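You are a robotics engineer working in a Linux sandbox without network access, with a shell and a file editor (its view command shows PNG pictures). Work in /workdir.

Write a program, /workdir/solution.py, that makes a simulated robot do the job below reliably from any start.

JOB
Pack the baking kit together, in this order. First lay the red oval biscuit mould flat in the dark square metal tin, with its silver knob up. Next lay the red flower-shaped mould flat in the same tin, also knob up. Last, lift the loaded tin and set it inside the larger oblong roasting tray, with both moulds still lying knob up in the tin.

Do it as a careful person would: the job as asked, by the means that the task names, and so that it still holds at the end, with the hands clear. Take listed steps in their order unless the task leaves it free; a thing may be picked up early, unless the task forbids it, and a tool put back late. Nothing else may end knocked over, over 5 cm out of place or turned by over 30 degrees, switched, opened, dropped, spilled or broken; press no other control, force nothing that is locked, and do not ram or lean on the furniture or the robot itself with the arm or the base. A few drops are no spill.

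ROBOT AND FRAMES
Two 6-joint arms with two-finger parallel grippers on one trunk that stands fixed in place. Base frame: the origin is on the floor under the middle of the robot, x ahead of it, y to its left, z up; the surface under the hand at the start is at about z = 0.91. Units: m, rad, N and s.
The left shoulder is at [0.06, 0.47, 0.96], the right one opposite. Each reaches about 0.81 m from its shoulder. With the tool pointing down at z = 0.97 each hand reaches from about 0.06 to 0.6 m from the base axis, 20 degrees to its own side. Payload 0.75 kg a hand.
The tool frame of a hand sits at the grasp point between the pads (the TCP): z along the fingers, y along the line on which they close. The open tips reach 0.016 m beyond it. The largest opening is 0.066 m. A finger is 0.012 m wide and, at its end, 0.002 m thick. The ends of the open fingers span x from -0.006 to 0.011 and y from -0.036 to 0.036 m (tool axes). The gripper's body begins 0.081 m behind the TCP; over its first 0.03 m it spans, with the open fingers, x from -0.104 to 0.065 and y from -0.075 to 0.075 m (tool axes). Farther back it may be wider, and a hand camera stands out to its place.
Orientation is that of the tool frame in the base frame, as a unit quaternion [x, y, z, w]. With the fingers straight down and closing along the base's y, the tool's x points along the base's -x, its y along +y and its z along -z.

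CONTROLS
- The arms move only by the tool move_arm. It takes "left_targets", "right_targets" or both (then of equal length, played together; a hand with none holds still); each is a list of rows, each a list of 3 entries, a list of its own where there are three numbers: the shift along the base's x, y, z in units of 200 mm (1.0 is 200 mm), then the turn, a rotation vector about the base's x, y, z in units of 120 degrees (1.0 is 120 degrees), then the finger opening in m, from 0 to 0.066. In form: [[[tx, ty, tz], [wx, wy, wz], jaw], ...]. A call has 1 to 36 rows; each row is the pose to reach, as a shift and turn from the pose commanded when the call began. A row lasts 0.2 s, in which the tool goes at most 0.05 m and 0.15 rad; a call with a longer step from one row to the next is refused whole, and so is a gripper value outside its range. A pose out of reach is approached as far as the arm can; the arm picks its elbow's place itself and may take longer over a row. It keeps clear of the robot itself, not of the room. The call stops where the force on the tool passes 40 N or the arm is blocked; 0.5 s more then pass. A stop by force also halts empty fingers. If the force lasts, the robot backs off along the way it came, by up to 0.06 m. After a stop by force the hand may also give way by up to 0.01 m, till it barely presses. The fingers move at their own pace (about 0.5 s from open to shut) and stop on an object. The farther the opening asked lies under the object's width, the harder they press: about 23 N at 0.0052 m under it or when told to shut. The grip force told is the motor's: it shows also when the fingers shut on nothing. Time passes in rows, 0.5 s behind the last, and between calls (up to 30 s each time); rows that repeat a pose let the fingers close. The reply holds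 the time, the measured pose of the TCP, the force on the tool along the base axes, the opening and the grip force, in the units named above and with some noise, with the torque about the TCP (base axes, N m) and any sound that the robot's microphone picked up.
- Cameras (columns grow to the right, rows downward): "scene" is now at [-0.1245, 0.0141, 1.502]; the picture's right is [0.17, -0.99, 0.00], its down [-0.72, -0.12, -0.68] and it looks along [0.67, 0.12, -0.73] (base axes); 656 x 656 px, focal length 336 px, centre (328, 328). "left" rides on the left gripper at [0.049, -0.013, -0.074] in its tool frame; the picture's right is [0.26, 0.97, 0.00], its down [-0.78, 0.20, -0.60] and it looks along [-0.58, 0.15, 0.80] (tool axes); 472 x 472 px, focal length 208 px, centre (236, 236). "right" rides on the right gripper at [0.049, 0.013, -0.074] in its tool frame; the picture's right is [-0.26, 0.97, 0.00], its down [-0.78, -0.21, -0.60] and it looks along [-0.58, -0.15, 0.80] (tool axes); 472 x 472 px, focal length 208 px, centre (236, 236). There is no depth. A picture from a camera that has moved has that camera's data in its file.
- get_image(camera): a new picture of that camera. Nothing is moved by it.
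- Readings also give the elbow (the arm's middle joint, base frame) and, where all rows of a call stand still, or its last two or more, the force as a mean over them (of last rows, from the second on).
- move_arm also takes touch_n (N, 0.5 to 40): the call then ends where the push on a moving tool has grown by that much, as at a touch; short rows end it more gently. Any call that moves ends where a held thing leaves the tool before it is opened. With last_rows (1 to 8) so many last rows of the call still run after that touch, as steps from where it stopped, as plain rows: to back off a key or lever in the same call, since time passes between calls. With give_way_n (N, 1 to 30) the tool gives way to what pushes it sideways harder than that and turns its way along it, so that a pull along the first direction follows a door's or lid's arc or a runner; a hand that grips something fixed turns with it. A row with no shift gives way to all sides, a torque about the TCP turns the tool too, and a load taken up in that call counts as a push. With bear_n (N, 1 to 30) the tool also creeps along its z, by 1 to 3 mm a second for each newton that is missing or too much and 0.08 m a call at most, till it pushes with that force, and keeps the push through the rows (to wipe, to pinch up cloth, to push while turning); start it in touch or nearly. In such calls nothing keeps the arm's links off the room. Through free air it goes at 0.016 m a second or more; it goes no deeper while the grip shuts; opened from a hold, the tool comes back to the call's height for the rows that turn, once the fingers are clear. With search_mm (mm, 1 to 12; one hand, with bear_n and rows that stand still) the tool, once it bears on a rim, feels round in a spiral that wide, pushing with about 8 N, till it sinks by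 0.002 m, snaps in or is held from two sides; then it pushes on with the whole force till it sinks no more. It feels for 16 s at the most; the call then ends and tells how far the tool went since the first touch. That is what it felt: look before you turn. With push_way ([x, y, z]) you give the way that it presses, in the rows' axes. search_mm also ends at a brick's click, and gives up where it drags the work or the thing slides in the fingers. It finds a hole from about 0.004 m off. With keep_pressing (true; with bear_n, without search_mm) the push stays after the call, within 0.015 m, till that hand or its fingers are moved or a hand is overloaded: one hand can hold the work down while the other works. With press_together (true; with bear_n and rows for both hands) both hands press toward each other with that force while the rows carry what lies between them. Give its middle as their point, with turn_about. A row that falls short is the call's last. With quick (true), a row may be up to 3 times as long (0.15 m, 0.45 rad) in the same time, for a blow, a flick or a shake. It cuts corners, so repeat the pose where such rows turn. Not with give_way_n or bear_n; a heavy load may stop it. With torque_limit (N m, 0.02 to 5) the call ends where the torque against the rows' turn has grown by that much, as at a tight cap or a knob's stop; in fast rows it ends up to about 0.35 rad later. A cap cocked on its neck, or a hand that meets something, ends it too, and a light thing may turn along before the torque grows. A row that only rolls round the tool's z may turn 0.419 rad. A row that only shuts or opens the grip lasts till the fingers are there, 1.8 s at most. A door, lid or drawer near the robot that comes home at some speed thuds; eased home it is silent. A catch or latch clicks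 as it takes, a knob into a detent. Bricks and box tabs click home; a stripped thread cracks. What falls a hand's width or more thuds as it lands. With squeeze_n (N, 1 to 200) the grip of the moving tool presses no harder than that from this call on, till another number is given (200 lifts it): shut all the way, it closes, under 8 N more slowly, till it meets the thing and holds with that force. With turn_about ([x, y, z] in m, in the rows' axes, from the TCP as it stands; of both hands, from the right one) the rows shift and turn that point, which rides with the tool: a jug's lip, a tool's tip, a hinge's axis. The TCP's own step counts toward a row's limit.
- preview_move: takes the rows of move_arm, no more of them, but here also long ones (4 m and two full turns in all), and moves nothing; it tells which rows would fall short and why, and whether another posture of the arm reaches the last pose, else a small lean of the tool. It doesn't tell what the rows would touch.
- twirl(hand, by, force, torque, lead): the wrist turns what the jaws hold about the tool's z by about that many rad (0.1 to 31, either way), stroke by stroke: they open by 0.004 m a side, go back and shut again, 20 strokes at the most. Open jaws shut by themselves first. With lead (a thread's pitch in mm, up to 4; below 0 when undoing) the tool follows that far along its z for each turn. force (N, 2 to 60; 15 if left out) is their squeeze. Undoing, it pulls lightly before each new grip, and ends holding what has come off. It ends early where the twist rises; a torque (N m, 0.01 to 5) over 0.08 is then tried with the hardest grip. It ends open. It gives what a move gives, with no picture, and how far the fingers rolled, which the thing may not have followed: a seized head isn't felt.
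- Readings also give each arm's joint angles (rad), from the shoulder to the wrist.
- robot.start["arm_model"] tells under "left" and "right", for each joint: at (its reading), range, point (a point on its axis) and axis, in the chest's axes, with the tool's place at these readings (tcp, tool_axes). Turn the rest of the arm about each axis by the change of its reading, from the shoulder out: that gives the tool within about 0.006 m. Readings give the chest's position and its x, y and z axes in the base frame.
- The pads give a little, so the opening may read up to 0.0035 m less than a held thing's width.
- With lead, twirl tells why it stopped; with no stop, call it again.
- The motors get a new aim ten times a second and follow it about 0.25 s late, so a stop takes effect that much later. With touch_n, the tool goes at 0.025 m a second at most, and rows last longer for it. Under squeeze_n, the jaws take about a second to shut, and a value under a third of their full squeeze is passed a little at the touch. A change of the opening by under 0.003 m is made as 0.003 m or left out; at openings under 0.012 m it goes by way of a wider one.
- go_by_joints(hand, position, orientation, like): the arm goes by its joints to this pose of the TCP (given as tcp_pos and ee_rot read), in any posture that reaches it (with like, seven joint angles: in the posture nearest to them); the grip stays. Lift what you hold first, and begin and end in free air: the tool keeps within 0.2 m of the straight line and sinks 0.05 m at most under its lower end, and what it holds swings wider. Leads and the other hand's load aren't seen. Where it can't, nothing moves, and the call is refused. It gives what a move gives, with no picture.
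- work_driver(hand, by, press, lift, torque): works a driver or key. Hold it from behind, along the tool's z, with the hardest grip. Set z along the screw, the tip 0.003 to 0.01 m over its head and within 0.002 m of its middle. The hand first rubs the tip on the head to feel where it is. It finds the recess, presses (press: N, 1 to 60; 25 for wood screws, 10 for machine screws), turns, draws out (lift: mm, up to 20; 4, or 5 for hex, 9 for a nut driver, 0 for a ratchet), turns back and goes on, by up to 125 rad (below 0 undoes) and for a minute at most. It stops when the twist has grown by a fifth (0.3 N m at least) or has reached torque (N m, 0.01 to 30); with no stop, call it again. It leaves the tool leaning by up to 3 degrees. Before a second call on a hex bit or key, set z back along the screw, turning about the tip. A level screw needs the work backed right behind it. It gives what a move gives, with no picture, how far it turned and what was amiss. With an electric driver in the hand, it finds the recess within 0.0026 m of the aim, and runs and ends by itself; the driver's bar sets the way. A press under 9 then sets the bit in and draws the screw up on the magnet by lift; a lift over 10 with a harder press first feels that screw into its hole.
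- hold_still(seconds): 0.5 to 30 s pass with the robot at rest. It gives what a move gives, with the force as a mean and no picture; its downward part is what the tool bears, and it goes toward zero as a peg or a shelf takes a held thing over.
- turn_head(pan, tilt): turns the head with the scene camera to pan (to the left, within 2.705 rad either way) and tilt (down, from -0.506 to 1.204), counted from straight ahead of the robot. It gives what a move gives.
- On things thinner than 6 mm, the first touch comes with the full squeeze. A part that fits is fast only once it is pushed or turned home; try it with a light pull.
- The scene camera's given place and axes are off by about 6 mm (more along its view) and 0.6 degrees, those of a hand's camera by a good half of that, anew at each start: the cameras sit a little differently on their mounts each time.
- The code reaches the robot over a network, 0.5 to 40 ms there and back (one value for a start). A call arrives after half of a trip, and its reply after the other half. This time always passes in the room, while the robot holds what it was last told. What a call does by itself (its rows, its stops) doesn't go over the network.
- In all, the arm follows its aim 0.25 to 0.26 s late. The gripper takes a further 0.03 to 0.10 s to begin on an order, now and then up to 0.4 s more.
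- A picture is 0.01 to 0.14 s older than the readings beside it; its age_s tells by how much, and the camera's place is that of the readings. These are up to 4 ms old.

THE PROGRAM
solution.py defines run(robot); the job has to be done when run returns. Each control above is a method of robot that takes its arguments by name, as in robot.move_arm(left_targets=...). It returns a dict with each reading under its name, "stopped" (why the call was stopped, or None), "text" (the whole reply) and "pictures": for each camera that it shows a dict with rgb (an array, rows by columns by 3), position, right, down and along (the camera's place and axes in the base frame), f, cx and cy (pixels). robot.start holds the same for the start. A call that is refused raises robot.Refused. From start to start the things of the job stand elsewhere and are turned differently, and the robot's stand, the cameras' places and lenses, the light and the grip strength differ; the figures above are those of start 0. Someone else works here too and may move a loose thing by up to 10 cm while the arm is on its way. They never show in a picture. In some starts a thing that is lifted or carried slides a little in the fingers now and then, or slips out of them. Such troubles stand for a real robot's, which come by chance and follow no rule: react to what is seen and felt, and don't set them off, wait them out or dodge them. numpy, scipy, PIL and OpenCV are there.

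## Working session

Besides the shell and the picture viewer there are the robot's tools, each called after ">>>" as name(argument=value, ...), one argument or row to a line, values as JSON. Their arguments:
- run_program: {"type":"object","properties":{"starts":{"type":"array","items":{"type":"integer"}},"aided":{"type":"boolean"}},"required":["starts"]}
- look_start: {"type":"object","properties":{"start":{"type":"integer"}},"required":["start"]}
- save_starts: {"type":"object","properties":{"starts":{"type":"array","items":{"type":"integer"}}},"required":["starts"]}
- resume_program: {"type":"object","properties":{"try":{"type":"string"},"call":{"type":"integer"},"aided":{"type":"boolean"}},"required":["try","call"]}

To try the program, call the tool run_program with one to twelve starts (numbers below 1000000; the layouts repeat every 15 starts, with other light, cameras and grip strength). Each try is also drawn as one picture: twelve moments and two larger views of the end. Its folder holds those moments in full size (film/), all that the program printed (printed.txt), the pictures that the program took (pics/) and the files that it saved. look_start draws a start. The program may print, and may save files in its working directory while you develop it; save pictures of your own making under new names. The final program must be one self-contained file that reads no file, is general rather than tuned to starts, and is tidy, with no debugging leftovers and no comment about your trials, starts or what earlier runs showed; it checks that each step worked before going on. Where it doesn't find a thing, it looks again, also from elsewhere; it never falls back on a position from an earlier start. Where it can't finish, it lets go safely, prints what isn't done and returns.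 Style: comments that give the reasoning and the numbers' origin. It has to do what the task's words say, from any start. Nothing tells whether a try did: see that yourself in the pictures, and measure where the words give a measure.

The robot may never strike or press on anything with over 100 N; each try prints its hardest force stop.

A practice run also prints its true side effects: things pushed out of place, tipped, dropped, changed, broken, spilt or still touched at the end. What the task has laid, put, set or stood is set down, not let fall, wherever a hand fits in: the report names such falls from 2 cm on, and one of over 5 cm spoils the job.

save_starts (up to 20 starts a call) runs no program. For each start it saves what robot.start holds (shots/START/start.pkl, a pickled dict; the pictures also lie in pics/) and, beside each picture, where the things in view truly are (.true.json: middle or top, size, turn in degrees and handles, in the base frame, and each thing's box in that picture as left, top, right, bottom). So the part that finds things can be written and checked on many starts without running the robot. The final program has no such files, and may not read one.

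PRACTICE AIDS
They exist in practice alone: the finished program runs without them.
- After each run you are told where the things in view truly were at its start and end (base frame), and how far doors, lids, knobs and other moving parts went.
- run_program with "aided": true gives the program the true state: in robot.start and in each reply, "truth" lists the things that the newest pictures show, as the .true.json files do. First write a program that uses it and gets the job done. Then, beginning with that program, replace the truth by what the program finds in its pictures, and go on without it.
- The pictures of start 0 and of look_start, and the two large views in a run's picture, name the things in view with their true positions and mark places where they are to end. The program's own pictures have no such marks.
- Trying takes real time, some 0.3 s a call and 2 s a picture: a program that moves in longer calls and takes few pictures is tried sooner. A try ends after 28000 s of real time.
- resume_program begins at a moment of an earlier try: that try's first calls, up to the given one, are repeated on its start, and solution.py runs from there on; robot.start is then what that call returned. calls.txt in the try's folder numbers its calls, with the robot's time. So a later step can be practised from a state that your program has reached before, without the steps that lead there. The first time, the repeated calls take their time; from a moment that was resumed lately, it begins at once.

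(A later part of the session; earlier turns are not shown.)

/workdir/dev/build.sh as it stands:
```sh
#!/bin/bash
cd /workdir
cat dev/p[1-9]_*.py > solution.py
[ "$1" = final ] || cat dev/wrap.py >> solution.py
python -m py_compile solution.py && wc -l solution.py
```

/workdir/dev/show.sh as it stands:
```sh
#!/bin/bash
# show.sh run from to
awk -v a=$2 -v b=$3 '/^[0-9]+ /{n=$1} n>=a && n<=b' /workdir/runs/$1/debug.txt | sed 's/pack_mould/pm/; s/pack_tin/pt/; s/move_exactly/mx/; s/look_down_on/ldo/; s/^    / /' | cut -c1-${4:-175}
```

```bash
cd /workdir; cat dev/p6_job.py; dev/build.sh
```

```text
# ---------------------------------------------------------------------------------------------
# Keeping track of the four things
# ---------------------------------------------------------------------------------------------
class Scene:
    """Where the things are, in the scene camera's frame; the hands are trued up to that."""

    def __init__(self, robot):
        self.robot, self.readings = robot, dict(robot.start)
        self.arms = [Arm(robot, name, self.readings) for name in ("right", "left")]
        self.mount = None                        # the scene camera's error, once measured
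        self.tin = self.tray = None
        self.moulds = {}                         # poses by kind
        self.recognised = {}                     # where a hand camera last saw each kind
        self.tin_was_lifted = False

    @property
    def pans(self):
        return [(TIN, self.tin), (TRAY, self.tray)]

    @property
    def load(self):
        """The moulds that are in the tin, with their places in it."""
        return {kind: inv(self.tin) @ mould for kind, mould in self.moulds.items()
                if outside(TIN, self.tin, mould[:3, 3]) < 0}

    def move_tin(self, tin):
        self.moulds.update({kind: tin @ place for kind, place in self.load.items()})
        self.tin = tin

    def overview(self):
        view = Overview(self.robot.get_image(camera="scene")["pictures"]["scene"])
        if self.mount is not None:
            view.camera = view.camera @ self.mount
        for arm in self.arms:
            arm.hide_in(view)
        return view

    def survey(self):
        """Withdraw the hands and find everything anew."""
        for arm in self.arms:
            arm.park()
        expected = self.tin
        for pan, tilt in ((0.0, 0.85), (0.35, 1.0), (-0.35, 0.7)):
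            self.readings.update(self.robot.turn_head(pan=pan, tilt=tilt))
            view = self.overview()
            if self.find_pans(view):
                break
        else:
            raise Setback("the tin and the tray can't both be seen")
        self.name_moulds(view)
        if len(self.moulds) < 2:
            self.search_by_hand()
        middle = (self.moulds[OVAL][:3, 3] + self.moulds[FLOWER][:3, 3]) / 2
        if self.tin_was_lifted and outside(TRAY, self.tray, middle) < 0.17:   # may overlap the tray
            self.inspect_load(middle, expected)

    def find_pans(self, view):
        tray = find_tray(view)
        if tray is None:
            return False
        hide_tray(view, tray)
        tin = find_tin(view)
        if tin is None and not self.tin_was_lifted:
            return False
        if self.mount is None:
            fix = levelling(view, [(TIN, tin), (TRAY, tray)])
            self.mount = inv(view.camera) @ fix @ view.camera
            tin, tray, view.camera = fix @ tin, fix @ tray, fix @ view.camera
        self.tray = view.on_counter(tray)
        if tin is not None:
            self.tin = view.on_counter(tin)
        return True

    def name_moulds(self, view):
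        """From afar the shapes differ little, so the two are named as a pair."""
        def unlike(mould, kind):
            known = kind in self.recognised and apart(self.recognised[kind], mould.pose[kind]) < 0.03
            return mould.misfit[kind] - 0.005 * known

        pairs = [(a, b) for a, b in permutations(find_moulds(view, self.pans, [0.005, 0.02, 0.02]), 2)
                 if apart(a.pose[OVAL], b.pose[FLOWER]) > MOULD_RADIUS]
        pair = min(pairs, key=lambda two: unlike(two[0], OVAL) + unlike(two[1], FLOWER), default=())
        self.moulds = {}
        for kind, mould in zip((OVAL, FLOWER), pair):
            frame = view.on_counter(mould.pose[kind])
            self.moulds[kind] = view.along_sight(frame, FLOOR * (outside(TIN, self.tin, frame[:3, 3]) < 0))

    def search_by_hand(self):
        """A mould may lie hidden by a wall: look into both pans and behind them."""
        for frame, beyond in ((self.tin, 0), (self.tray, 0), (self.tin, 0.17), (self.tray, 0.2)):
            point = frame[:3, 3] + [beyond, 0, 0]
            arm = nearer(self.arms, point)
            arm.hover(point, arm.bearing(point))
            self.sight_moulds(arm.look(), OVAL, FLOWER)
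            arm.park()
            if len(self.moulds) == 2:
                return
        raise Setback("the two moulds can't both be seen")

    def sight_moulds(self, view, *kinds):
        """Measure these moulds in a hand camera's view. Gives whether all show, knob up."""
        seen = {}
        for mould in find_moulds(view, self.pans, [0.02, 0.15, 0.15]):
            kind, unlikely = sorted(mould.misfit, key=mould.misfit.get)
            # The two outlines differ by 1.5 to 2 mm on average.
            if mould.knob_up and mould.misfit[kind] < min(0.0012, 0.7 * mould.misfit[unlikely]):
                seen.setdefault(kind, mould.pose[kind])
        self.recognised.update(seen)
        self.moulds.update({kind: seen[kind] for kind in kinds if kind in seen})
        return all(kind in seen for kind in kinds)

    def look_down_on(self, arm, pan, point, heading):
        """True up a hand by looking at a pan, in much the posture in which it is to work."""
        known = dict(self.pans)[pan]
        for aside, higher in ((0.0, 0.0), (0.4, 0.02), (-0.4, -0.02)):
            arm.hover(np.append(point[:2], known[2, 3] + higher), heading + aside)
            view = arm.look()
            for other in self.arms:
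                if other is not arm and apart(other.tool, known) < 0.15:
                    other.hide_in(view)
            fit = fit_pan(view, pan, known, ARM_DOUBT, arm.tool[:3, 3], 10)
            if fit.score > FOUND:
                arm.true_up(view, fit.pose, known)
                return view
        raise Setback(f"the {pan.name} isn't where it was")

    def inspect_load(self, middle, expected):
        """Over the tray the tin is dark on dark and may lie askew, so a hand camera looks at it.

        The moulds lie on its floor and give its height and tilt; its own edges give the rest.
        """
        arm = nearer(self.arms, (middle + self.tray[:3, 3]) / 2)
        heading = arm.bearing(middle)
        self.look_down_on(arm, TRAY, self.tray[:3, 3], heading)
        for aside in (0.0, 0.6, -0.6):
            arm.hover(middle + 0.04 * ahead(heading + aside), heading + aside)    # clear of the fingers
            view = arm.look()
            if self.sight_moulds(view, OVAL, FLOWER):
                break
        else:
            raise Setback("the moulds aren't both seen knob up")
        oval, flower = self.moulds[OVAL], self.moulds[FLOWER]
        middle, normal = (oval + flower)[:3, 3] / 2, unit((oval + flower)[:3, 2])
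        x, y = (oval - flower)[:2, 3]
        unslid = flat(middle, np.arctan2(y, x) + np.pi / 4)      # they were laid on a diagonal
        guesses = [turned(level(frame, middle[2] - FLOOR - COUNTER), np.cross(UP, normal), middle)
                   for frame in (unslid, expected, self.tin)]
        hide_tray(view, self.tray)
        self.tin = likeliest(fit_pan(view, TIN, guess, [0.015, 0.015, 0.004, 0.03, 0.03, 0.15], reach=8)
                             for guess in guesses).pose
        arm.park()

    def follow_tray(self, view):
        """Note where the tray is, if someone has moved it; then mask it in the view."""
        unmasked = view.free.copy()
        view.hide(corners(TIN, self.tin), 5)
        tray = find_tray(view, self.tray)
        if tray is not self.tray:
            self.tray = view.on_counter(tray)
        view.free = unmasked
        hide_tray(view, self.tray)

    def follow_pans(self):
        """Whether someone has moved a pan since it was last seen; if so, note where to."""
        view, tin, tray = self.overview(), self.tin, self.tray
        self.follow_tray(view)
        seen = find_tin(view, tin, self.load)
        if seen is not tin:
            self.move_tin(view.on_counter(seen))
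        return self.tin is not tin or self.tray is not tray

    def fit_held_tin(self, arm, sag):
        """Look at the tray and at the tin in a hand, in which it may have tipped by `sag`."""
        view = self.overview()
        self.follow_tray(view)
        grip = arm.tool[:3, 3]
        fit = fit_pan(view, TIN, self.tin, [0.005, 0.005, 0.003, sag, sag, 0.03], grip, load=self.load)
        if fit.score < 0.4:
            return self.tin
        # The picture gives the line of sight; the height at the grip is better known from the arm.
        return view.along_sight(fit.pose, (grip - to_base(fit.pose, to_local(self.tin, grip)))[2])

    def tin_is_seated(self):
        """With one edge on the tray's rim the tin would slope by 0.23 and lie 23 mm higher."""
        return (outside(TRAY, self.tray, self.tin[:3, 3]) < 0 and tilt_of(self.tin) < 0.12
                and self.tin[2, 3] < COUNTER + FLOOR + 0.02)


# ---------------------------------------------------------------------------------------------
# Laying a mould in the tin
# ---------------------------------------------------------------------------------------------
def goals_for(scene, kind, mould):
    """Places in the tin and, as a second choice, places from which another grip gets it there."""
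    other = FLOWER if kind == OVAL else OVAL
    yield places_in_tin(scene.tin, scene.moulds[other] if other in scene.load else None)
    yield places_on_counter(scene.arms, mould, scene.moulds[other], scene.pans)


def plan_pick(scene, kind, arms):
    for goals in goals_for(scene, kind, scene.moulds[kind]):
        plan = plan_mould(arms, scene.moulds[kind], goals, scene.pans)
        if plan:
            return plan
    raise Setback(f"the {kind} is out of reach")


def pick_mould(scene, kind):
    """Take a mould by its knob. Gives the arm and the lean of its grip."""
    arm, heading, lean = plan_pick(scene, kind, scene.arms)
    scene.look_down_on(arm, TIN, scene.tin[:3, 3], arm.bearing(scene.tin[:3, 3]))
    arm.jaw = KNOB_JAW
    for height, short in ((0.07, 0.03), (0.10, 0.0)):
        tool = knob_grip(scene.moulds[kind], heading, lean)
        arm.move(arm.within_reach(shifted(tool, height * UP - short * ahead(heading))))
        if scene.sight_moulds(arm.look(), kind):
            break
    else:
        raise Setback(f"the {kind} isn't seen knob up where it was")
    mould = scene.moulds[kind]
    _, heading, lean = plan_pick(scene, kind, [arm])
    tool = knob_grip(mould, heading, lean)
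    arm.move(arm.within_reach(shifted(tool, 0.06 * UP)))
    if scene.follow_pans():
        raise Setback("a pan has been moved")
    # A last look with the finger tips 12 mm over the knob.
    arm.move_exactly(shifted(tool, 0.022 * UP), within=0.006)
    if not scene.sight_moulds(arm.look(), kind) or apart(scene.moulds[kind], mould) > 0.015:
        raise Setback(f"the {kind} has been moved")
    arm.grip(knob_grip(scene.moulds[kind], heading, lean), 2 * KNOB_RADIUS, f"the {kind}'s knob")
    return arm, lean


def lay_mould(scene, kind):
    """Bring a mould to the tin. Gives whether it got there, and not just nearer."""
    arm, lean = pick_mould(scene, kind)
    origin = scene.moulds.pop(kind)
    for _ in range(4):
        places = (best_place(arm, lean, origin, goals, scene.pans) for goals in goals_for(scene, kind, origin))
        _, goal, tool = next((place for place in places if place[0] < np.inf), (None, None, None))
        if goal is None:
            raise Setback(f"there is no place within reach for the {kind}")
        # It travels just 14 mm over the rims in its way, so that it can't fall far.
        path = np.linspace(arm.tool[:3, 3], tool[:3, 3], 30)
        over_tray = outside(TRAY, scene.tray, path).min() < MOULD_RADIUS + 0.025
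        rim = max(corners(pan, frame)[:, 2].max() for pan, frame in scene.pans if pan is TIN or over_tray)
        above = shifted(tool, (rim + 0.014 - goal[2, 3]) * UP)
        arm.rise(above[2, 3])
        arm.move(arm.within_reach(above), 0.1)
        if not scene.follow_pans():
            break
    arm.set_down(tool, KNOB_JAW)
    scene.moulds[kind] = scene.recognised[kind] = goal
    scene.sight_moulds(arm.look(), kind)
    if tilt_of(inv(goal) @ scene.moulds[kind]) > 0.14:      # on the other mould's edge it is 0.2
        raise Setback(f"the {kind} doesn't lie flat")
    return kind in scene.load


# ---------------------------------------------------------------------------------------------
# Setting the tin in the tray
# ---------------------------------------------------------------------------------------------
def grip_tin(scene, hold, may_be_moved):
    arm, tool = hold.arm, scene.tin @ hold.grip
    scene.look_down_on(arm, TIN, tool[:3, 3], heading_of(tool))
    arm.jaw = WALL_JAW
    arm.move(arm.within_reach(scene.tin @ shifted(hold.grip, 0.06 * UP)))
    # A last look with the finger tips 13 mm over the rim.
    arm.move_exactly(arm.within_reach(scene.tin @ shifted(hold.grip, 0.042 * UP)), within=0.005)
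    if may_be_moved and scene.follow_pans():
        raise Setback("a pan has been moved")
    arm.grip(tool, WALL, "the tin's wall")


def move_tin(scene, arm, goal):
    held = inv(arm.tool) @ scene.tin
    try:
        arm.move_exactly(arm.within_reach(goal @ inv(held)), 0.08, 0.005)
    finally:                                     # if it slips out, it comes down about there
        scene.move_tin(arm.tool @ held)


def carry_tin(scene, arm, goal, sag=0.03):
    """Move the held tin, then see where it and the tray are. Gives its worst corner's miss."""
    move_tin(scene, arm, goal)
    scene.move_tin(scene.fit_held_tin(arm, sag))
    return np.abs(corners(TIN, scene.tin) - corners(TIN, goal)).max()


def lift_tin(scene, arm):
    carry_tin(scene, arm, shifted(scene.tin, (COUNTER + TIN_LIFT - scene.tin[2, 3]) * UP), sag=0.07)
    if tilt_of(scene.tin) > 0.05:                # that would use up half of the clearance
        carry_tin(scene, arm, level(scene.tin, TIN_LIFT))


def hand_over(scene, giver, hold):
    taker = hold.arm
    grip_tin(scene, hold, may_be_moved=False)
    held = inv(taker.tool) @ scene.tin
    taker.support = level(scene.tin) @ inv(held)
    taker.move(shifted(taker.tool, 0.015 * UP), 0.05)       # the load makes an arm sink that far
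    giver.set_jaw(WALL_JAW)
    giver.rise(giver.tool[2, 3] + 0.06)
    giver.park()
    scene.move_tin(taker.tool @ held)


def lower_tin(scene, arm, seat):
    """Lower the tin into the tray and let go. Gives False, and keeps hold, if it catches on the way."""
    tray, gap = scene.tray, arm.gap
    move_tin(scene, arm, shifted(seat, 0.015 * UP))
    # An edge on the rim would by now tip the tin by 0.15 and lever the fingers 1 to 2 mm apart.
    if tilt_of(scene.fit_held_tin(arm, 0.07)) > 0.1 or arm.gap > gap + 0.0008 or scene.tray is not tray:
        return False
    arm.set_down(shifted(seat, -0.003 * UP) @ inv(scene.tin) @ arm.tool, 0.02)
    return True


def set_tin(scene):
    holds = holds_on_tin(scene.arms, scene.tin, scene.tray, scene.moulds.values())
    hold = plan_tin(scene.arms, holds, scene.tin, scene.tray)[0].hold
    grip_tin(scene, hold, may_be_moved=True)
    scene.tin_was_lifted = True
    for _ in range(6):
        lift_tin(scene, hold.arm)
        tray = scene.tray
        leg, *later = plan_tin(scene.arms, [(0, hold)], scene.tin, tray)
        for _ in range(4):
            miss = carry_tin(scene, hold.arm, level(leg.goal, TIN_LIFT))
            if miss < (0.015 if later else 0.007) or scene.tray is not tray:
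                break
        if later:
            giver, hold = hold.arm, later[0].hold
            hand_over(scene, giver, hold)
        elif scene.tray is tray and lower_tin(scene, hold.arm, leg.goal):
            return True
    raise Setback("the tin doesn't go into the tray")


# ---------------------------------------------------------------------------------------------
# The job
# ---------------------------------------------------------------------------------------------
def run(robot):
    scene, done = Scene(robot), set()
    steps = [OVAL, FLOWER, TIN.name]
    for _ in range(9):                           # three steps, a last look, and room for setbacks
        try:
            for arm in scene.arms:
                arm.let_go()
            scene.survey()
            # A step counts if it ran to its end and its result is still to be seen.
            done &= {*scene.load, *([TIN.name] if scene.tin_is_seated() else [])}
            step = next((step for step in steps if step not in done), None)
            if step is None:
                print("The kit is packed.")
                return
            if set_tin(scene) if step == TIN.name else lay_mould(scene, step):
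                done.add(step)
        except (Setback, robot.Refused) as setback:
            print(f"Setback: {setback}.")
    for arm in scene.arms:
        with suppress(Setback, robot.Refused):
            arm.let_go()
            arm.park()
    print("Not in place:", ", ".join(step for step in steps if step not in done) or "(unchecked)")
1471 solution.py
```

>>> run_program(
  starts=[3,4,6,7],
  aided=true,
)

```text
start 3: the program ran to its end; ended at 147 s after 99 calls; force stops 0; side effects: none; picture: runs/010_start3/film.png
truly, at the start (base frame, m): oval biscuit mould middle [0.552, -0.141, 0.925], turned -3.0 degrees; brownie tray top [0.373, -0.213, 0.914], turned 179.0 degrees; flower biscuit mould middle [0.535, -0.26, 0.925], turned -156.0 degrees; brownie tray middle [0.373, -0.213, 0.93], turned 179.0 degrees; roasting tray top [0.438, 0.081, 0.914], turned -171.0 degrees; roasting tray middle [0.438, 0.081, 0.935], turned -171.0 degrees; bin liner roll middle [0.676, -0.179, 0.938], turned -122.0 degrees; spray trigger middle [0.74, -0.28, 1.123], turned to -0.0 degrees (shut 0.0, open 22.0)
truly, at the end (base frame, m): oval biscuit mould middle [0.471, 0.128, 0.933], turned 17.0 degrees; brownie tray top [0.454, 0.079, 0.918], turned -169.0 degrees; flower biscuit mould middle [0.426, 0.039, 0.933], turned -127.0 degrees; brownie tray middle [0.454, 0.079, 0.934], turned -169.0 degrees; roasting tray top [0.438, 0.081, 0.914], turned -171.0 degrees; window top drawer middle [0.452, -0.589, 0.768], slid to 0.0 (shut 0.0, open 0.42)
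truly, parts that move: spray trigger turns from 0 (shut) to 22 (open) degrees: -0 at the start, -0 to -0 on the way, -0 at the end; window top drawer slides from 0 (shut) to 420 (open) mm: 0 at the start, 0 to 0 on the way, 0 at the end; extractor wall switch turns from -9 (shut) to 9 (open) degrees: -9 at the start, -9 to -9 on the way, -9 at the end; soap plunger slides from 0 (shut) to 14 (open) mm: -0 at the start, -0 to -0 on the way, -0 at the end; left cupboard right door turns from 0 (shut) to 100 (open) degrees: 0 at the start, 0 to 0 on the way, 0 at the end
99 The kit is packed.

start 4: the program ran to its end; ended at 151 s after 106 calls; force stops 0; side effects: none; picture: runs/010_start4/film.png
truly, at the start (base frame, m): oval biscuit mould middle [0.537, -0.173, 0.925], turned -98.0 degrees; brownie tray top [0.382, -0.37, 0.914], turned 100.0 degrees; flower biscuit mould middle [0.556, -0.373, 0.925], turned -103.0 degrees; brownie tray middle [0.382, -0.37, 0.93], turned 100.0 degrees; roasting tray top [0.425, 0.07, 0.914], turned 178.0 degrees; spray trigger middle [0.74, -0.33, 1.123], turned to -0.0 degrees (shut 0.0, open 22.0); gate key middle [0.705, 0.336, 0.911], turned -125.0 degrees; shed key middle [0.731, 0.409, 0.911], turned -70.0 degrees; kitchen spray bottle middle [0.74, -0.363, 1.044], turned -90.0 degrees; bin liner roll middle [0.676, -0.229, 0.938], turned -122.0 degrees; small white bowl middle [0.72, 0.248, 0.933], turned -90.0 degrees; window top drawer middle [0.452, -0.639, 0.768], slid to 0.0 (shut 0.0, open 0.42); roasting tray middle [0.425, 0.07, 0.935], turned 178.0 degrees; dog brush middle [0.8, 0.39, 0.935], turned -96.0 degrees
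truly, at the end (base frame, m): oval biscuit mould middle [0.424, 0.094, 0.933], turned -33.0 degrees; brownie tray top [0.438, 0.062, 0.918], turned 177.0 degrees; flower biscuit mould middle [0.49, 0.017, 0.933], turned -29.0 degrees; brownie tray middle [0.438, 0.062, 0.934], turned 177.0 degrees; roasting tray top [0.425, 0.07, 0.914], turned 178.0 degrees; window top drawer middle [0.452, -0.639, 0.768], slid to 0.0 (shut 0.0, open 0.42)
truly, parts that move: spray trigger turns from 0 (shut) to 22 (open) degrees: -0 at the start, -0 to -0 on the way, -0 at the end; window top drawer slides from 0 (shut) to 420 (open) mm: 0 at the start, 0 to 0 on the way, 0 at the end; extractor wall switch turns from -9 (shut) to 9 (open) degrees: -9 at the start, -9 to -9 on the way, -9 at the end; soap plunger slides from 0 (shut) to 14 (open) mm: -0 at the start, -0 to -0 on the way, -0 at the end; window second drawer slides from 0 (shut) to 420 (open) mm: 0 at the start, 0 to 0 on the way, 0 at the end
106 The kit is packed.

start 6: the program ran to its end; ended at 237 s after 158 calls; force stops 0; side effects: none; picture: runs/010_start6/film.png
truly, at the start (base frame, m): oval biscuit mould middle [0.478, -0.124, 0.925], turned -170.0 degrees; brownie tray top [0.311, -0.266, 0.914], turned -88.0 degrees; flower biscuit mould middle [0.514, -0.34, 0.925], turned -9.0 degrees; brownie tray middle [0.311, -0.266, 0.93], turned -88.0 degrees; roasting tray top [0.405, 0.207, 0.914], turned 12.0 degrees; roasting tray middle [0.405, 0.207, 0.935], turned 12.0 degrees; spray trigger middle [0.74, -0.28, 1.123], turned to -0.0 degrees (shut 0.0, open 22.0); kitchen spray bottle middle [0.74, -0.313, 1.044], turned -90.0 degrees; gate key middle [0.705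, 0.386, 0.911], turned -125.0 degrees; shed key middle [0.731, 0.459, 0.911], turned -70.0 degrees; window top drawer middle [0.452, -0.589, 0.768], slid to 0.0 (shut 0.0, open 0.42); bin liner roll middle [0.676, -0.179, 0.938], turned -122.0 degrees; small white bowl middle [0.72, 0.298, 0.933], turned -90.0 degrees; soap plunger middle [0.744, -0.62, 1.06], slid to -0.0 (shut 0.0, open 0.014); dog brush middle [0.8, 0.44, 0.935], turned -96.0 degrees; back door socket left switch middle [0.831, 0.373, 1.109], turned to -9.0 degrees (shut -9.0, open 9.0)
truly, at the end (base frame, m): oval biscuit mould middle [0.347, 0.232, 0.933], turned -83.0 degrees; brownie tray top [0.423, 0.208, 0.918], turned 11.0 degrees; flower biscuit mould middle [0.435, 0.183, 0.933], turned 111.0 degrees; brownie tray middle [0.423, 0.208, 0.934], turned 11.0 degrees; roasting tray top [0.405, 0.207, 0.914], turned 12.0 degrees; window top drawer middle [0.452, -0.589, 0.768], slid to 0.0 (shut 0.0, open 0.42)
truly, parts that move: spray trigger turns from 0 (shut) to 22 (open) degrees: -0 at the start, -0 to -0 on the way, -0 at the end; window top drawer slides from 0 (shut) to 420 (open) mm: 0 at the start, 0 to 0 on the way, 0 at the end; soap plunger slides from 0 (shut) to 14 (open) mm: -0 at the start, -0 to -0 on the way, -0 at the end; back door socket left switch turns from -9 (shut) to 9 (open) degrees: -9 at the start, -9 to -9 on the way, -9 at the end; back door socket right switch turns from -9 (shut) to 9 (open) degrees: -9 at the start, -9 to -9 on the way, -9 at the end; extractor wall switch turns from -9 (shut) to 9 (open) degrees: -9 at the start, -9 to -9 on the way, -9 at the end; window second drawer slides from 0 (shut) to 420 (open) mm: 0 at the start, 0 to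 0 on the way, 0 at the end
15 Setback: the oval mould has been moved.
79 Setback: the right arm stopped: stopped in row 5 (right hand): the held thing left the tool; the commanded pose is now the measured one.
97 Setback: the right arm stopped: stopped in row 6 (right hand): the held thing left the tool; the commanded pose is now the measured one.
158 The kit is packed.

start 7: the program ran to its end; ended at 172 s after 124 calls; force stops 0; side effects: none; picture: runs/010_start7/film.png
truly, at the start (base frame, m): oval biscuit mould middle [0.541, -0.158, 0.925], turned -63.0 degrees; brownie tray top [0.342, -0.264, 0.914], turned -176.0 degrees; flower biscuit mould middle [0.523, -0.327, 0.925], turned -26.0 degrees; brownie tray middle [0.342, -0.264, 0.93], turned -176.0 degrees; roasting tray top [0.441, 0.063, 0.914], turned 19.0 degrees; gate key middle [0.705, 0.336, 0.911], turned -125.0 degrees; shed key middle [0.731, 0.409, 0.911], turned -70.0 degrees; roasting tray middle [0.441, 0.063, 0.935], turned 19.0 degrees; bin liner roll middle [0.676, -0.229, 0.938], turned -122.0 degrees; small white bowl middle [0.72, 0.248, 0.933], turned -90.0 degrees; spray trigger middle [0.74, -0.33, 1.123], turned to -0.0 degrees (shut 0.0, open 22.0); dog brush middle [0.8, 0.39, 0.935], turned -96.0 degrees; kitchen spray bottle middle [0.74, -0.363, 1.044], turned -90.0 degrees
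truly, at the end (base frame, m): oval biscuit mould middle [0.474, 0.108, 0.933], turned -43.0 degrees; brownie tray top [0.448, 0.069, 0.918], turned -162.0 degrees; flower biscuit mould middle [0.429, 0.017, 0.933], turned 3.0 degrees; brownie tray middle [0.448, 0.069, 0.934], turned -162.0 degrees; roasting tray top [0.441, 0.063, 0.914], turned 19.0 degrees; window top drawer middle [0.452, -0.639, 0.768], slid to 0.0 (shut 0.0, open 0.42)
truly, parts that move: spray trigger turns from 0 (shut) to 22 (open) degrees: -0 at the start, -0 to -0 on the way, -0 at the end; window top drawer slides from 0 (shut) to 420 (open) mm: 0 at the start, 0 to 0 on the way, 0 at the end; extractor wall switch turns from -9 (shut) to 9 (open) degrees: -9 at the start, -9 to -9 on the way, -9 at the end; soap plunger slides from 0 (shut) to 14 (open) mm: -0 at the start, -0 to -0 on the way, -0 at the end; left cupboard right door turns from 0 (shut) to 100 (open) degrees: 0 at the start, 0 to 0 on the way, 0 at the end
124 The kit is packed.
```

```bash
cd /workdir; dev/show.sh 010_start6 70 125 170
```

```text
70 PIC scene survey/overview
 fit tray 0.68 [0.29 0.99 0.88 0.5 ] at [402 201 908] yaw 11 tilt 0.1 moved [2 1 -2] [-0.0 0.1 -0.5] err [-3 -6 -2] yaw -0.5
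 fit tin 0.98 [0.99 0.95 0.99 0.99] at [309 -268 910] yaw 2 tilt 0.2 moved [1 1 0] [-0.2 0.0 -0.8] err [-2 -2 0] yaw 0.2
 fit tin 0.98 [0.99 0.96 0.99 0.99] at [311 -269 906] yaw 2 tilt 0.6 moved [-39 -3 -4] [-0.5 -0.3 1.9] err [0 -3 -4] yaw -0.1
 fit tin 0.55 [-0.03  0.74  0.68  0.73] at [252 -269 911] yaw 2 tilt 0.1 moved [-4 2 1] [0.1 0.1 -1.2] err [-59 -3 1] yaw -0.2
 fit tin 0.47 [0.87 0.52 0.07 0.56] at [396 192 927] yaw 12 tilt 0.4 moved [-15 -5 17] [0.4 0.1 -0.0] err [85 458 17] yaw 10.0
 fit tin 0.43 [0.38 0.34 0.88 0.14] at [665 240 908] yaw 12 tilt 0.1 moved [2 -5 -2] [-0.0 0.1 0.1] err [354 506 -2] yaw 10.1
 mould o1.00 f2.32 up 1 at [352 -233 914] tilt 0.8 oval err [-1 -3 0]
 mould o2.09 f0.91 up 1 at [288 -303 910] tilt 0.5 flow err [0 -5 -4]
71 t105 r set_tin/grip_tin/ldo/hover 8 by [12 219 -38] [-0.7 1.7 2.4] at [272 -372 1092] gap 66.0 F [-8 -6 -6] 
72 PIC right set_tin/grip_tin/ldo/look
 fit tin 0.99 [0.99 0.99 1.   0.98] at [329 -275 907] yaw -2 tilt 3.1 moved [20 -8 -3] [-2.4 -2.0 -3.9] err [18 -9 -3] yaw -3.6
73 t106 r set_tin/grip_tin 4 by [49 8 -93] [4.4 -7.9 -4.1] at [322 -363 1001] gap 30.0 F [0 2 6] 
74 t107 r set_tin/grip_tin/mx 3 by [-1 -1 -21] [-0.1 0.5 -0.5] at [322 -364 981] gap 30.0 F [0 1 7] 
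75 PIC scene set_tin/grip_tin/follow_pans/overview
 fit tin 0.98 [1.   0.95 0.99 0.98 0.99] at [308 -268 910] yaw 2 tilt 0.0 moved [0 0 0] [-0.0 -0.0 -0.0] err [-3 -2 0] yaw 0.2
76 t110 r set_tin/grip_tin/grip 4 by [-1 0 -33] [-0.1 0.2 0.1] at [322 -364 947] gap 30.0 F [ 1 -2  7] 
77 t111 r set_tin/grip_tin/grip/mx 2 by [-1 0 -9] [-0.1 0.2 0.2] at [320 -363 939] gap 30.0 F [ 0 -1  7] 
78 t112 r set_tin/grip_tin/grip/set_jaw 4 by [0 0 0] [0.0 0.0 0.0] at [320 -364 938] gap 3.2 F [2 0 9] 
79 t114 r set_tin/lift_tin/carry_tin/move_tin/mx 5 by [0 0 72] [-0.0 0.0 -0.0] at [320 -364 997] gap 0.0 F [ 0  0 -1] stopped in row 5 (right hand): the held thing left t
PRINT Setback: the right arm stopped: stopped in row 5 (right hand): the held thing left the tool; the commanded pose is now the measured one.
80 t116 r let_go/set_jaw 4 by [0 0 0] [0.0 0.0 0.0] at [320 -364 997] gap 25.0 F [-2  0 -2] 
81 t117 r survey/park/rise/mx 2 by [0 0 22] [0.0 0.0 0.0] at [319 -364 1013] gap 25.0 F [-1  0 -8] 
82 t118 r survey/park/rise/mx 2 by [1 0 7] [0.5 -0.8 -0.1] at [321 -363 1017] gap 25.0 F [ 2  1 -9] 
83 t120 r survey/park 9 by [-61 -227 103] [-2.4 4.9 1.6] at [260 -588 1130] gap 25.0 F [ -7   6 -10] 
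85 PIC scene survey/overview
 fit tray 0.67 [0.27 0.99 0.86 0.48] at [402 202 908] yaw 12 tilt 0.1 moved [2 2 -2] [-0.0 0.1 -0.4] err [-3 -5 -2] yaw -0.4
 fit tin 0.98 [1.   0.96 1.   0.99] at [309 -268 909] yaw 1 tilt 0.2 moved [-1 2 -1] [-0.2 -0.1 1.3] err [-2 -2 -1] yaw -0.7
 fit tin 0.98 [1.   0.95 1.   0.99] at [306 -266 913] yaw 1 tilt 0.3 moved [40 4 3] [0.1 0.3 1.3] err [-5 0 3] yaw -0.7
 fit tin 0.99 [1.   0.98 1.   0.99] at [311 -270 906] yaw 1 tilt 0.7 moved [-40 -3 -4] [-0.6 -0.4 3.9] err [0 -4 -4] yaw -1.1
 fit tin 0.44 [0.46 0.47 0.75 0.08] at [666 241 907] yaw 13 tilt 0.3 moved [2 -5 -3] [0.3 0.2 -1.7] err [355 507 -3] yaw 11.3
 fit tin 0.41 [0.46 0.04 0.37 0.82] at [758 341 913] yaw 10 tilt 0.3 moved [4 -5 3] [-0.1 0.3 0.8] err [447 607 3] yaw 7.8
 mould o0.93 f2.30 up 1 at [352 -231 915] tilt 0.8 oval err [-2 -2 1]
 mould o2.08 f0.81 up 1 at [287 -299 911] tilt 0.4 flow err [0 -4 -3]
86 t127 r set_tin/grip_tin/ldo/hover 8 by [12 219 -40] [-1.3 1.9 1.4] at [270 -374 1089] gap 65.6 F [-9 -5 -5] 
87 PIC right set_tin/grip_tin/ldo/look
 fit tin 0.98 [0.99 0.99 1.   0.96] at [328 -276 907] yaw -2 tilt 3.1 moved [20 -8 -3] [-2.5 -1.9 -3.7] err [17 -10 -3] yaw -4.4
88 t129 r set_tin/grip_tin 4 by [49 8 -90] [4.0 -7.8 -4.2] at [322 -363 1003] gap 29.6 F [-2  2  7] 
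89 t130 r set_tin/grip_tin/mx 3 by [-2 -2 -22] [-0.0 0.8 -0.4] at [320 -364 980] gap 29.6 F [0 0 8] 
90 PIC scene set_tin/grip_tin/follow_pans/overview
 fit tin 0.98 [1.   0.94 0.99 0.98 0.99] at [308 -268 910] yaw 1 tilt 0.0 moved [0 0 0] [-0.0 -0.0 0.0] err [-3 -2 0] yaw -0.7
91 t132 r set_tin/grip_tin/grip 4 by [0 -1 -31] [0.2 0.2 -0.0] at [320 -365 950] gap 29.6 F [-1  1  8] 
92 t133 r set_tin/grip_tin/grip/mx 2 by [0 0 -11] [-0.3 -0.3 0.4] at [320 -365 938] gap 29.6 F [ 0 -1  8] 
93 t135 r set_tin/grip_tin/grip/set_jaw 4 by [0 0 0] [0.0 0.0 0.0] at [320 -366 938] gap 3.1 F [-3 -2  8] 
94 t136 r set_tin/lift_tin/carry_tin/move_tin/mx 5 by [0 0 72] [-0.0 0.0 0.0] at [319 -367 995] gap 2.7 F [  2   3 -14] 
95 t137 r set_tin/lift_tin/carry_tin/move_tin/mx 2 by [1 1 15] [1.1 -2.4 0.3] at [321 -366 1011] gap 2.7 F [  4   1 -12] 
96 PIC scene set_tin/lift_tin/carry_tin/fit_held_tin/overview
 fit tin 0.93 [0.98 0.96 0.78 0.91 0.98] at [309 -267 984] yaw 0 tilt 1.6 moved [-1 2 1] [1.9 -0.4 -0.9] err [-4 0 3] yaw -0.9
97 t142 r set_tin/carry_tin/move_tin/mx 18 by [79 263 -1] [-1.6 -0.5 59.8] at [338 -302 1020] gap 0.0 F [3 1 3] stopped in row 6 (right hand): the held thing left the too
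PRINT Setback: the right arm stopped: stopped in row 6 (right hand): the held thing left the tool; the commanded pose is now the measured one.
98 t143 r let_go/set_jaw 4 by [0 0 0] [0.0 0.0 0.0] at [338 -302 1020] gap 25.0 F [4 2 4] 
99 t146 r survey/park 11 by [-78 -288 100] [-5.1 8.3 -12.0] at [259 -586 1122] gap 25.0 F [ -7   6 -10] 
101 PIC scene survey/overview
 fit tray 0.70 [0.29 0.99 0.89 0.56] at [403 202 907] yaw 12 tilt 0.0 moved [3 2 -3] [-0.0 0.0 -0.5] err [-2 -5 -3] yaw -0.5
 fit tin 0.97 [1.   0.93 0.99 0.99] at [311 -261 911] yaw 3 tilt 0.1 moved [0 3 1] [-0.1 0.0 0.5] err [-5 0 1] yaw -0.5
 fit tin 0.97 [1.   0.93 0.97 1.  ] at [315 -263 907] yaw 4 tilt 0.6 moved [-40 -1 -3] [-0.5 -0.4 0.6] err [-1 -2 -3] yaw -0.4
 fit tin 0.45 [-0.23  0.6   0.71  0.6 ] at [252 -265 908] yaw 0 tilt 0.6 moved [-9 -4 -2] [-0.1 0.6 3.3] err [-64 -4 -2] yaw -3.7
 fit tin 0.40 [0.37 0.26 0.83 0.11] at [661 235 911] yaw 10 tilt 0.4 moved [-2 1 1] [-0.3 0.2 1.3] err [345 496 1] yaw 6.3
 fit tin 0.45 [0.86 0.48 0.02 0.61] at [397 192 926] yaw 12 tilt 0.5 moved [-14 -4 16] [0.4 0.3 -0.1] err [81 453 16] yaw 7.9
 mould o1.08 f2.56 up 1 at [349 -192 911] tilt 0.4 oval err [1 -4 -3]
 mould o2.03 f0.69 up 1 at [291 -273 910] tilt 0.4 flow err [1 -4 -4]
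102 t153 r set_tin/grip_tin/ldo/hover 8 by [22 222 -32] [-0.5 0.6 3.2] at [279 -370 1091] gap 66.0 F [-8 -5 -6] 
103 PIC right set_tin/grip_tin/ldo/look
 fit tin 0.98 [0.98 0.99 1.   0.95] at [333 -270 907] yaw 0 tilt 3.2 moved [21 -8 -3] [-2.4 -2.1 -3.2] err [17 -9 -3] yaw -3.8
104 t154 r set_tin/grip_tin 4 by [50 10 -93] [4.3 -8.0 -3.4] at [332 -357 1002] gap 30.0 F [-1  1  7] 
105 t155 r set_tin/grip_tin/mx 3 by [-4 -3 -21] [-0.0 1.0 -0.6] at [327 -360 980] gap 30.0 F [0 1 7] 
106 PIC scene set_tin/grip_tin/follow_pans/overview
 fit tin 0.97 [1.   0.9  0.97 0.98 0.98] at [312 -262 911] yaw 3 tilt 0.0 moved [0 0 1] [-0.0 -0.0 -0.0] err [-4 -1 1] yaw -0.6
107 t158 r set_tin/grip_tin/grip 4 by [1 0 -32] [-0.1 -0.0 0.1] at [329 -359 948] gap 30.0 F [-1  1  9] 
108 t159 r set_tin/grip_tin/grip/mx 2 by [-1 0 -10] [-0.1 -0.0 0.1] at [328 -360 938] gap 30.0 F [0 0 7] 
109 t161 r set_tin/grip_tin/grip/set_jaw 4 by [0 0 0] [0.0 0.0 0.0] at [328 -360 938] gap 3.2 F [ 1 -1  9] 
110 t162 r set_tin/lift_tin/carry_tin/move_tin/mx 5 by [0 0 72] [0.0 -0.0 0.0] at [327 -361 994] gap 2.7 F [  3   3 -13] 
111 t163 r set_tin/lift_tin/carry_tin/move_tin/mx 2 by [2 0 16] [0.9 -2.5 0.2] at [329 -361 1010] gap 2.7 F [  3   3 -13] 
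112 PIC scene set_tin/lift_tin/carry_tin/fit_held_tin/overview
 fit tin 0.92 [0.99 0.87 0.95 0.96 0.89] at [315 -263 986] yaw 3 tilt 2.0 moved [2 0 4] [2.1 -0.6 -0.5] err [-3 0 0] yaw -0.1
113 t169 r set_tin/carry_tin/move_tin/mx 17 by [65 254 0] [-2.1 -0.5 57.1] at [398 -108 1016] gap 2.6 F [-15 -14  -9] 
114 t170 r set_tin/carry_tin/move_tin/mx 2 by [-3 1 -6] [-1.5 -0.4 0.4] at [395 -105 1015] gap 2.6 F [ 1 -1  2] 
115 t171 r set_tin/carry_tin/move_tin/mx 2 by [0 -2 -5] [-1.0 0.3 -0.3] at [394 -107 1010] gap 2.6 F [2 0 3] 
116 PIC scene set_tin/carry_tin/fit_held_tin/overview
 fit tin 0.84 [1.   0.71 0.99 0.5  0.82] at [301 -70 984] yaw 60 tilt 1.3 moved [1 -10 2] [0.6 1.0 0.4] err [-4 -2 1] yaw -0.6
117 t173 l set_tin/hand_over/grip_tin/ldo/hover/measure_mount 2 by [0 0 0] [0.2 0.3 0.1] at [259 591 1122] gap 66.0 F [-4 -1 -6] 
118 PIC left set_tin/hand_over/grip_tin/ldo/hover/measure_mount
119 t175 l set_tin/hand_over/grip_tin/ldo/hover/measure_mount 6 by [0 0 0] [-0.1 0.2 28.8] at [258 591 1122] gap 66.0 F [-2 -2 -4] 
120 PIC left set_tin/hand_over/grip_tin/ldo/hover/measure_mount
121 t179 l set_tin/hand_over/grip_tin/ldo/hover 15 by [-18 -273 16] [3.7 -4.8 -73.9] at [240 321 1139] gap 66.0 F [ -6   8 -10] 
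122 t182 l set_tin/hand_over/grip_tin/ldo/hover 15 by [-17 -276 16] [-4.0 -5.1 -74.7] at [226 44 1150] gap 66.0 F [ -6  20 -17] 
123 PIC left set_tin/hand_over/grip_tin/ldo/look
 fit tin 0.89 [0.93 0.96 0.64 0.99] at [298 -57 976] yaw 62 tilt 4.8 moved [-3 13 -7] [1.8 3.0 1.6] err [-6 12 -3] yaw 1.0
124 t184 l set_tin/hand_over/grip_tin 4 by [-9 -63 -75] [6.1 4.8 1.5] at [217 -20 1076] gap 30.0 F [-10  27 -14] 
125 t185 l set_tin/hand_over/grip_tin/mx 2 by [0 2 -19] [-0.2 0.2 0.3] at [217 -23 1038] gap 30.0 F [ 11 -31  10] 
```

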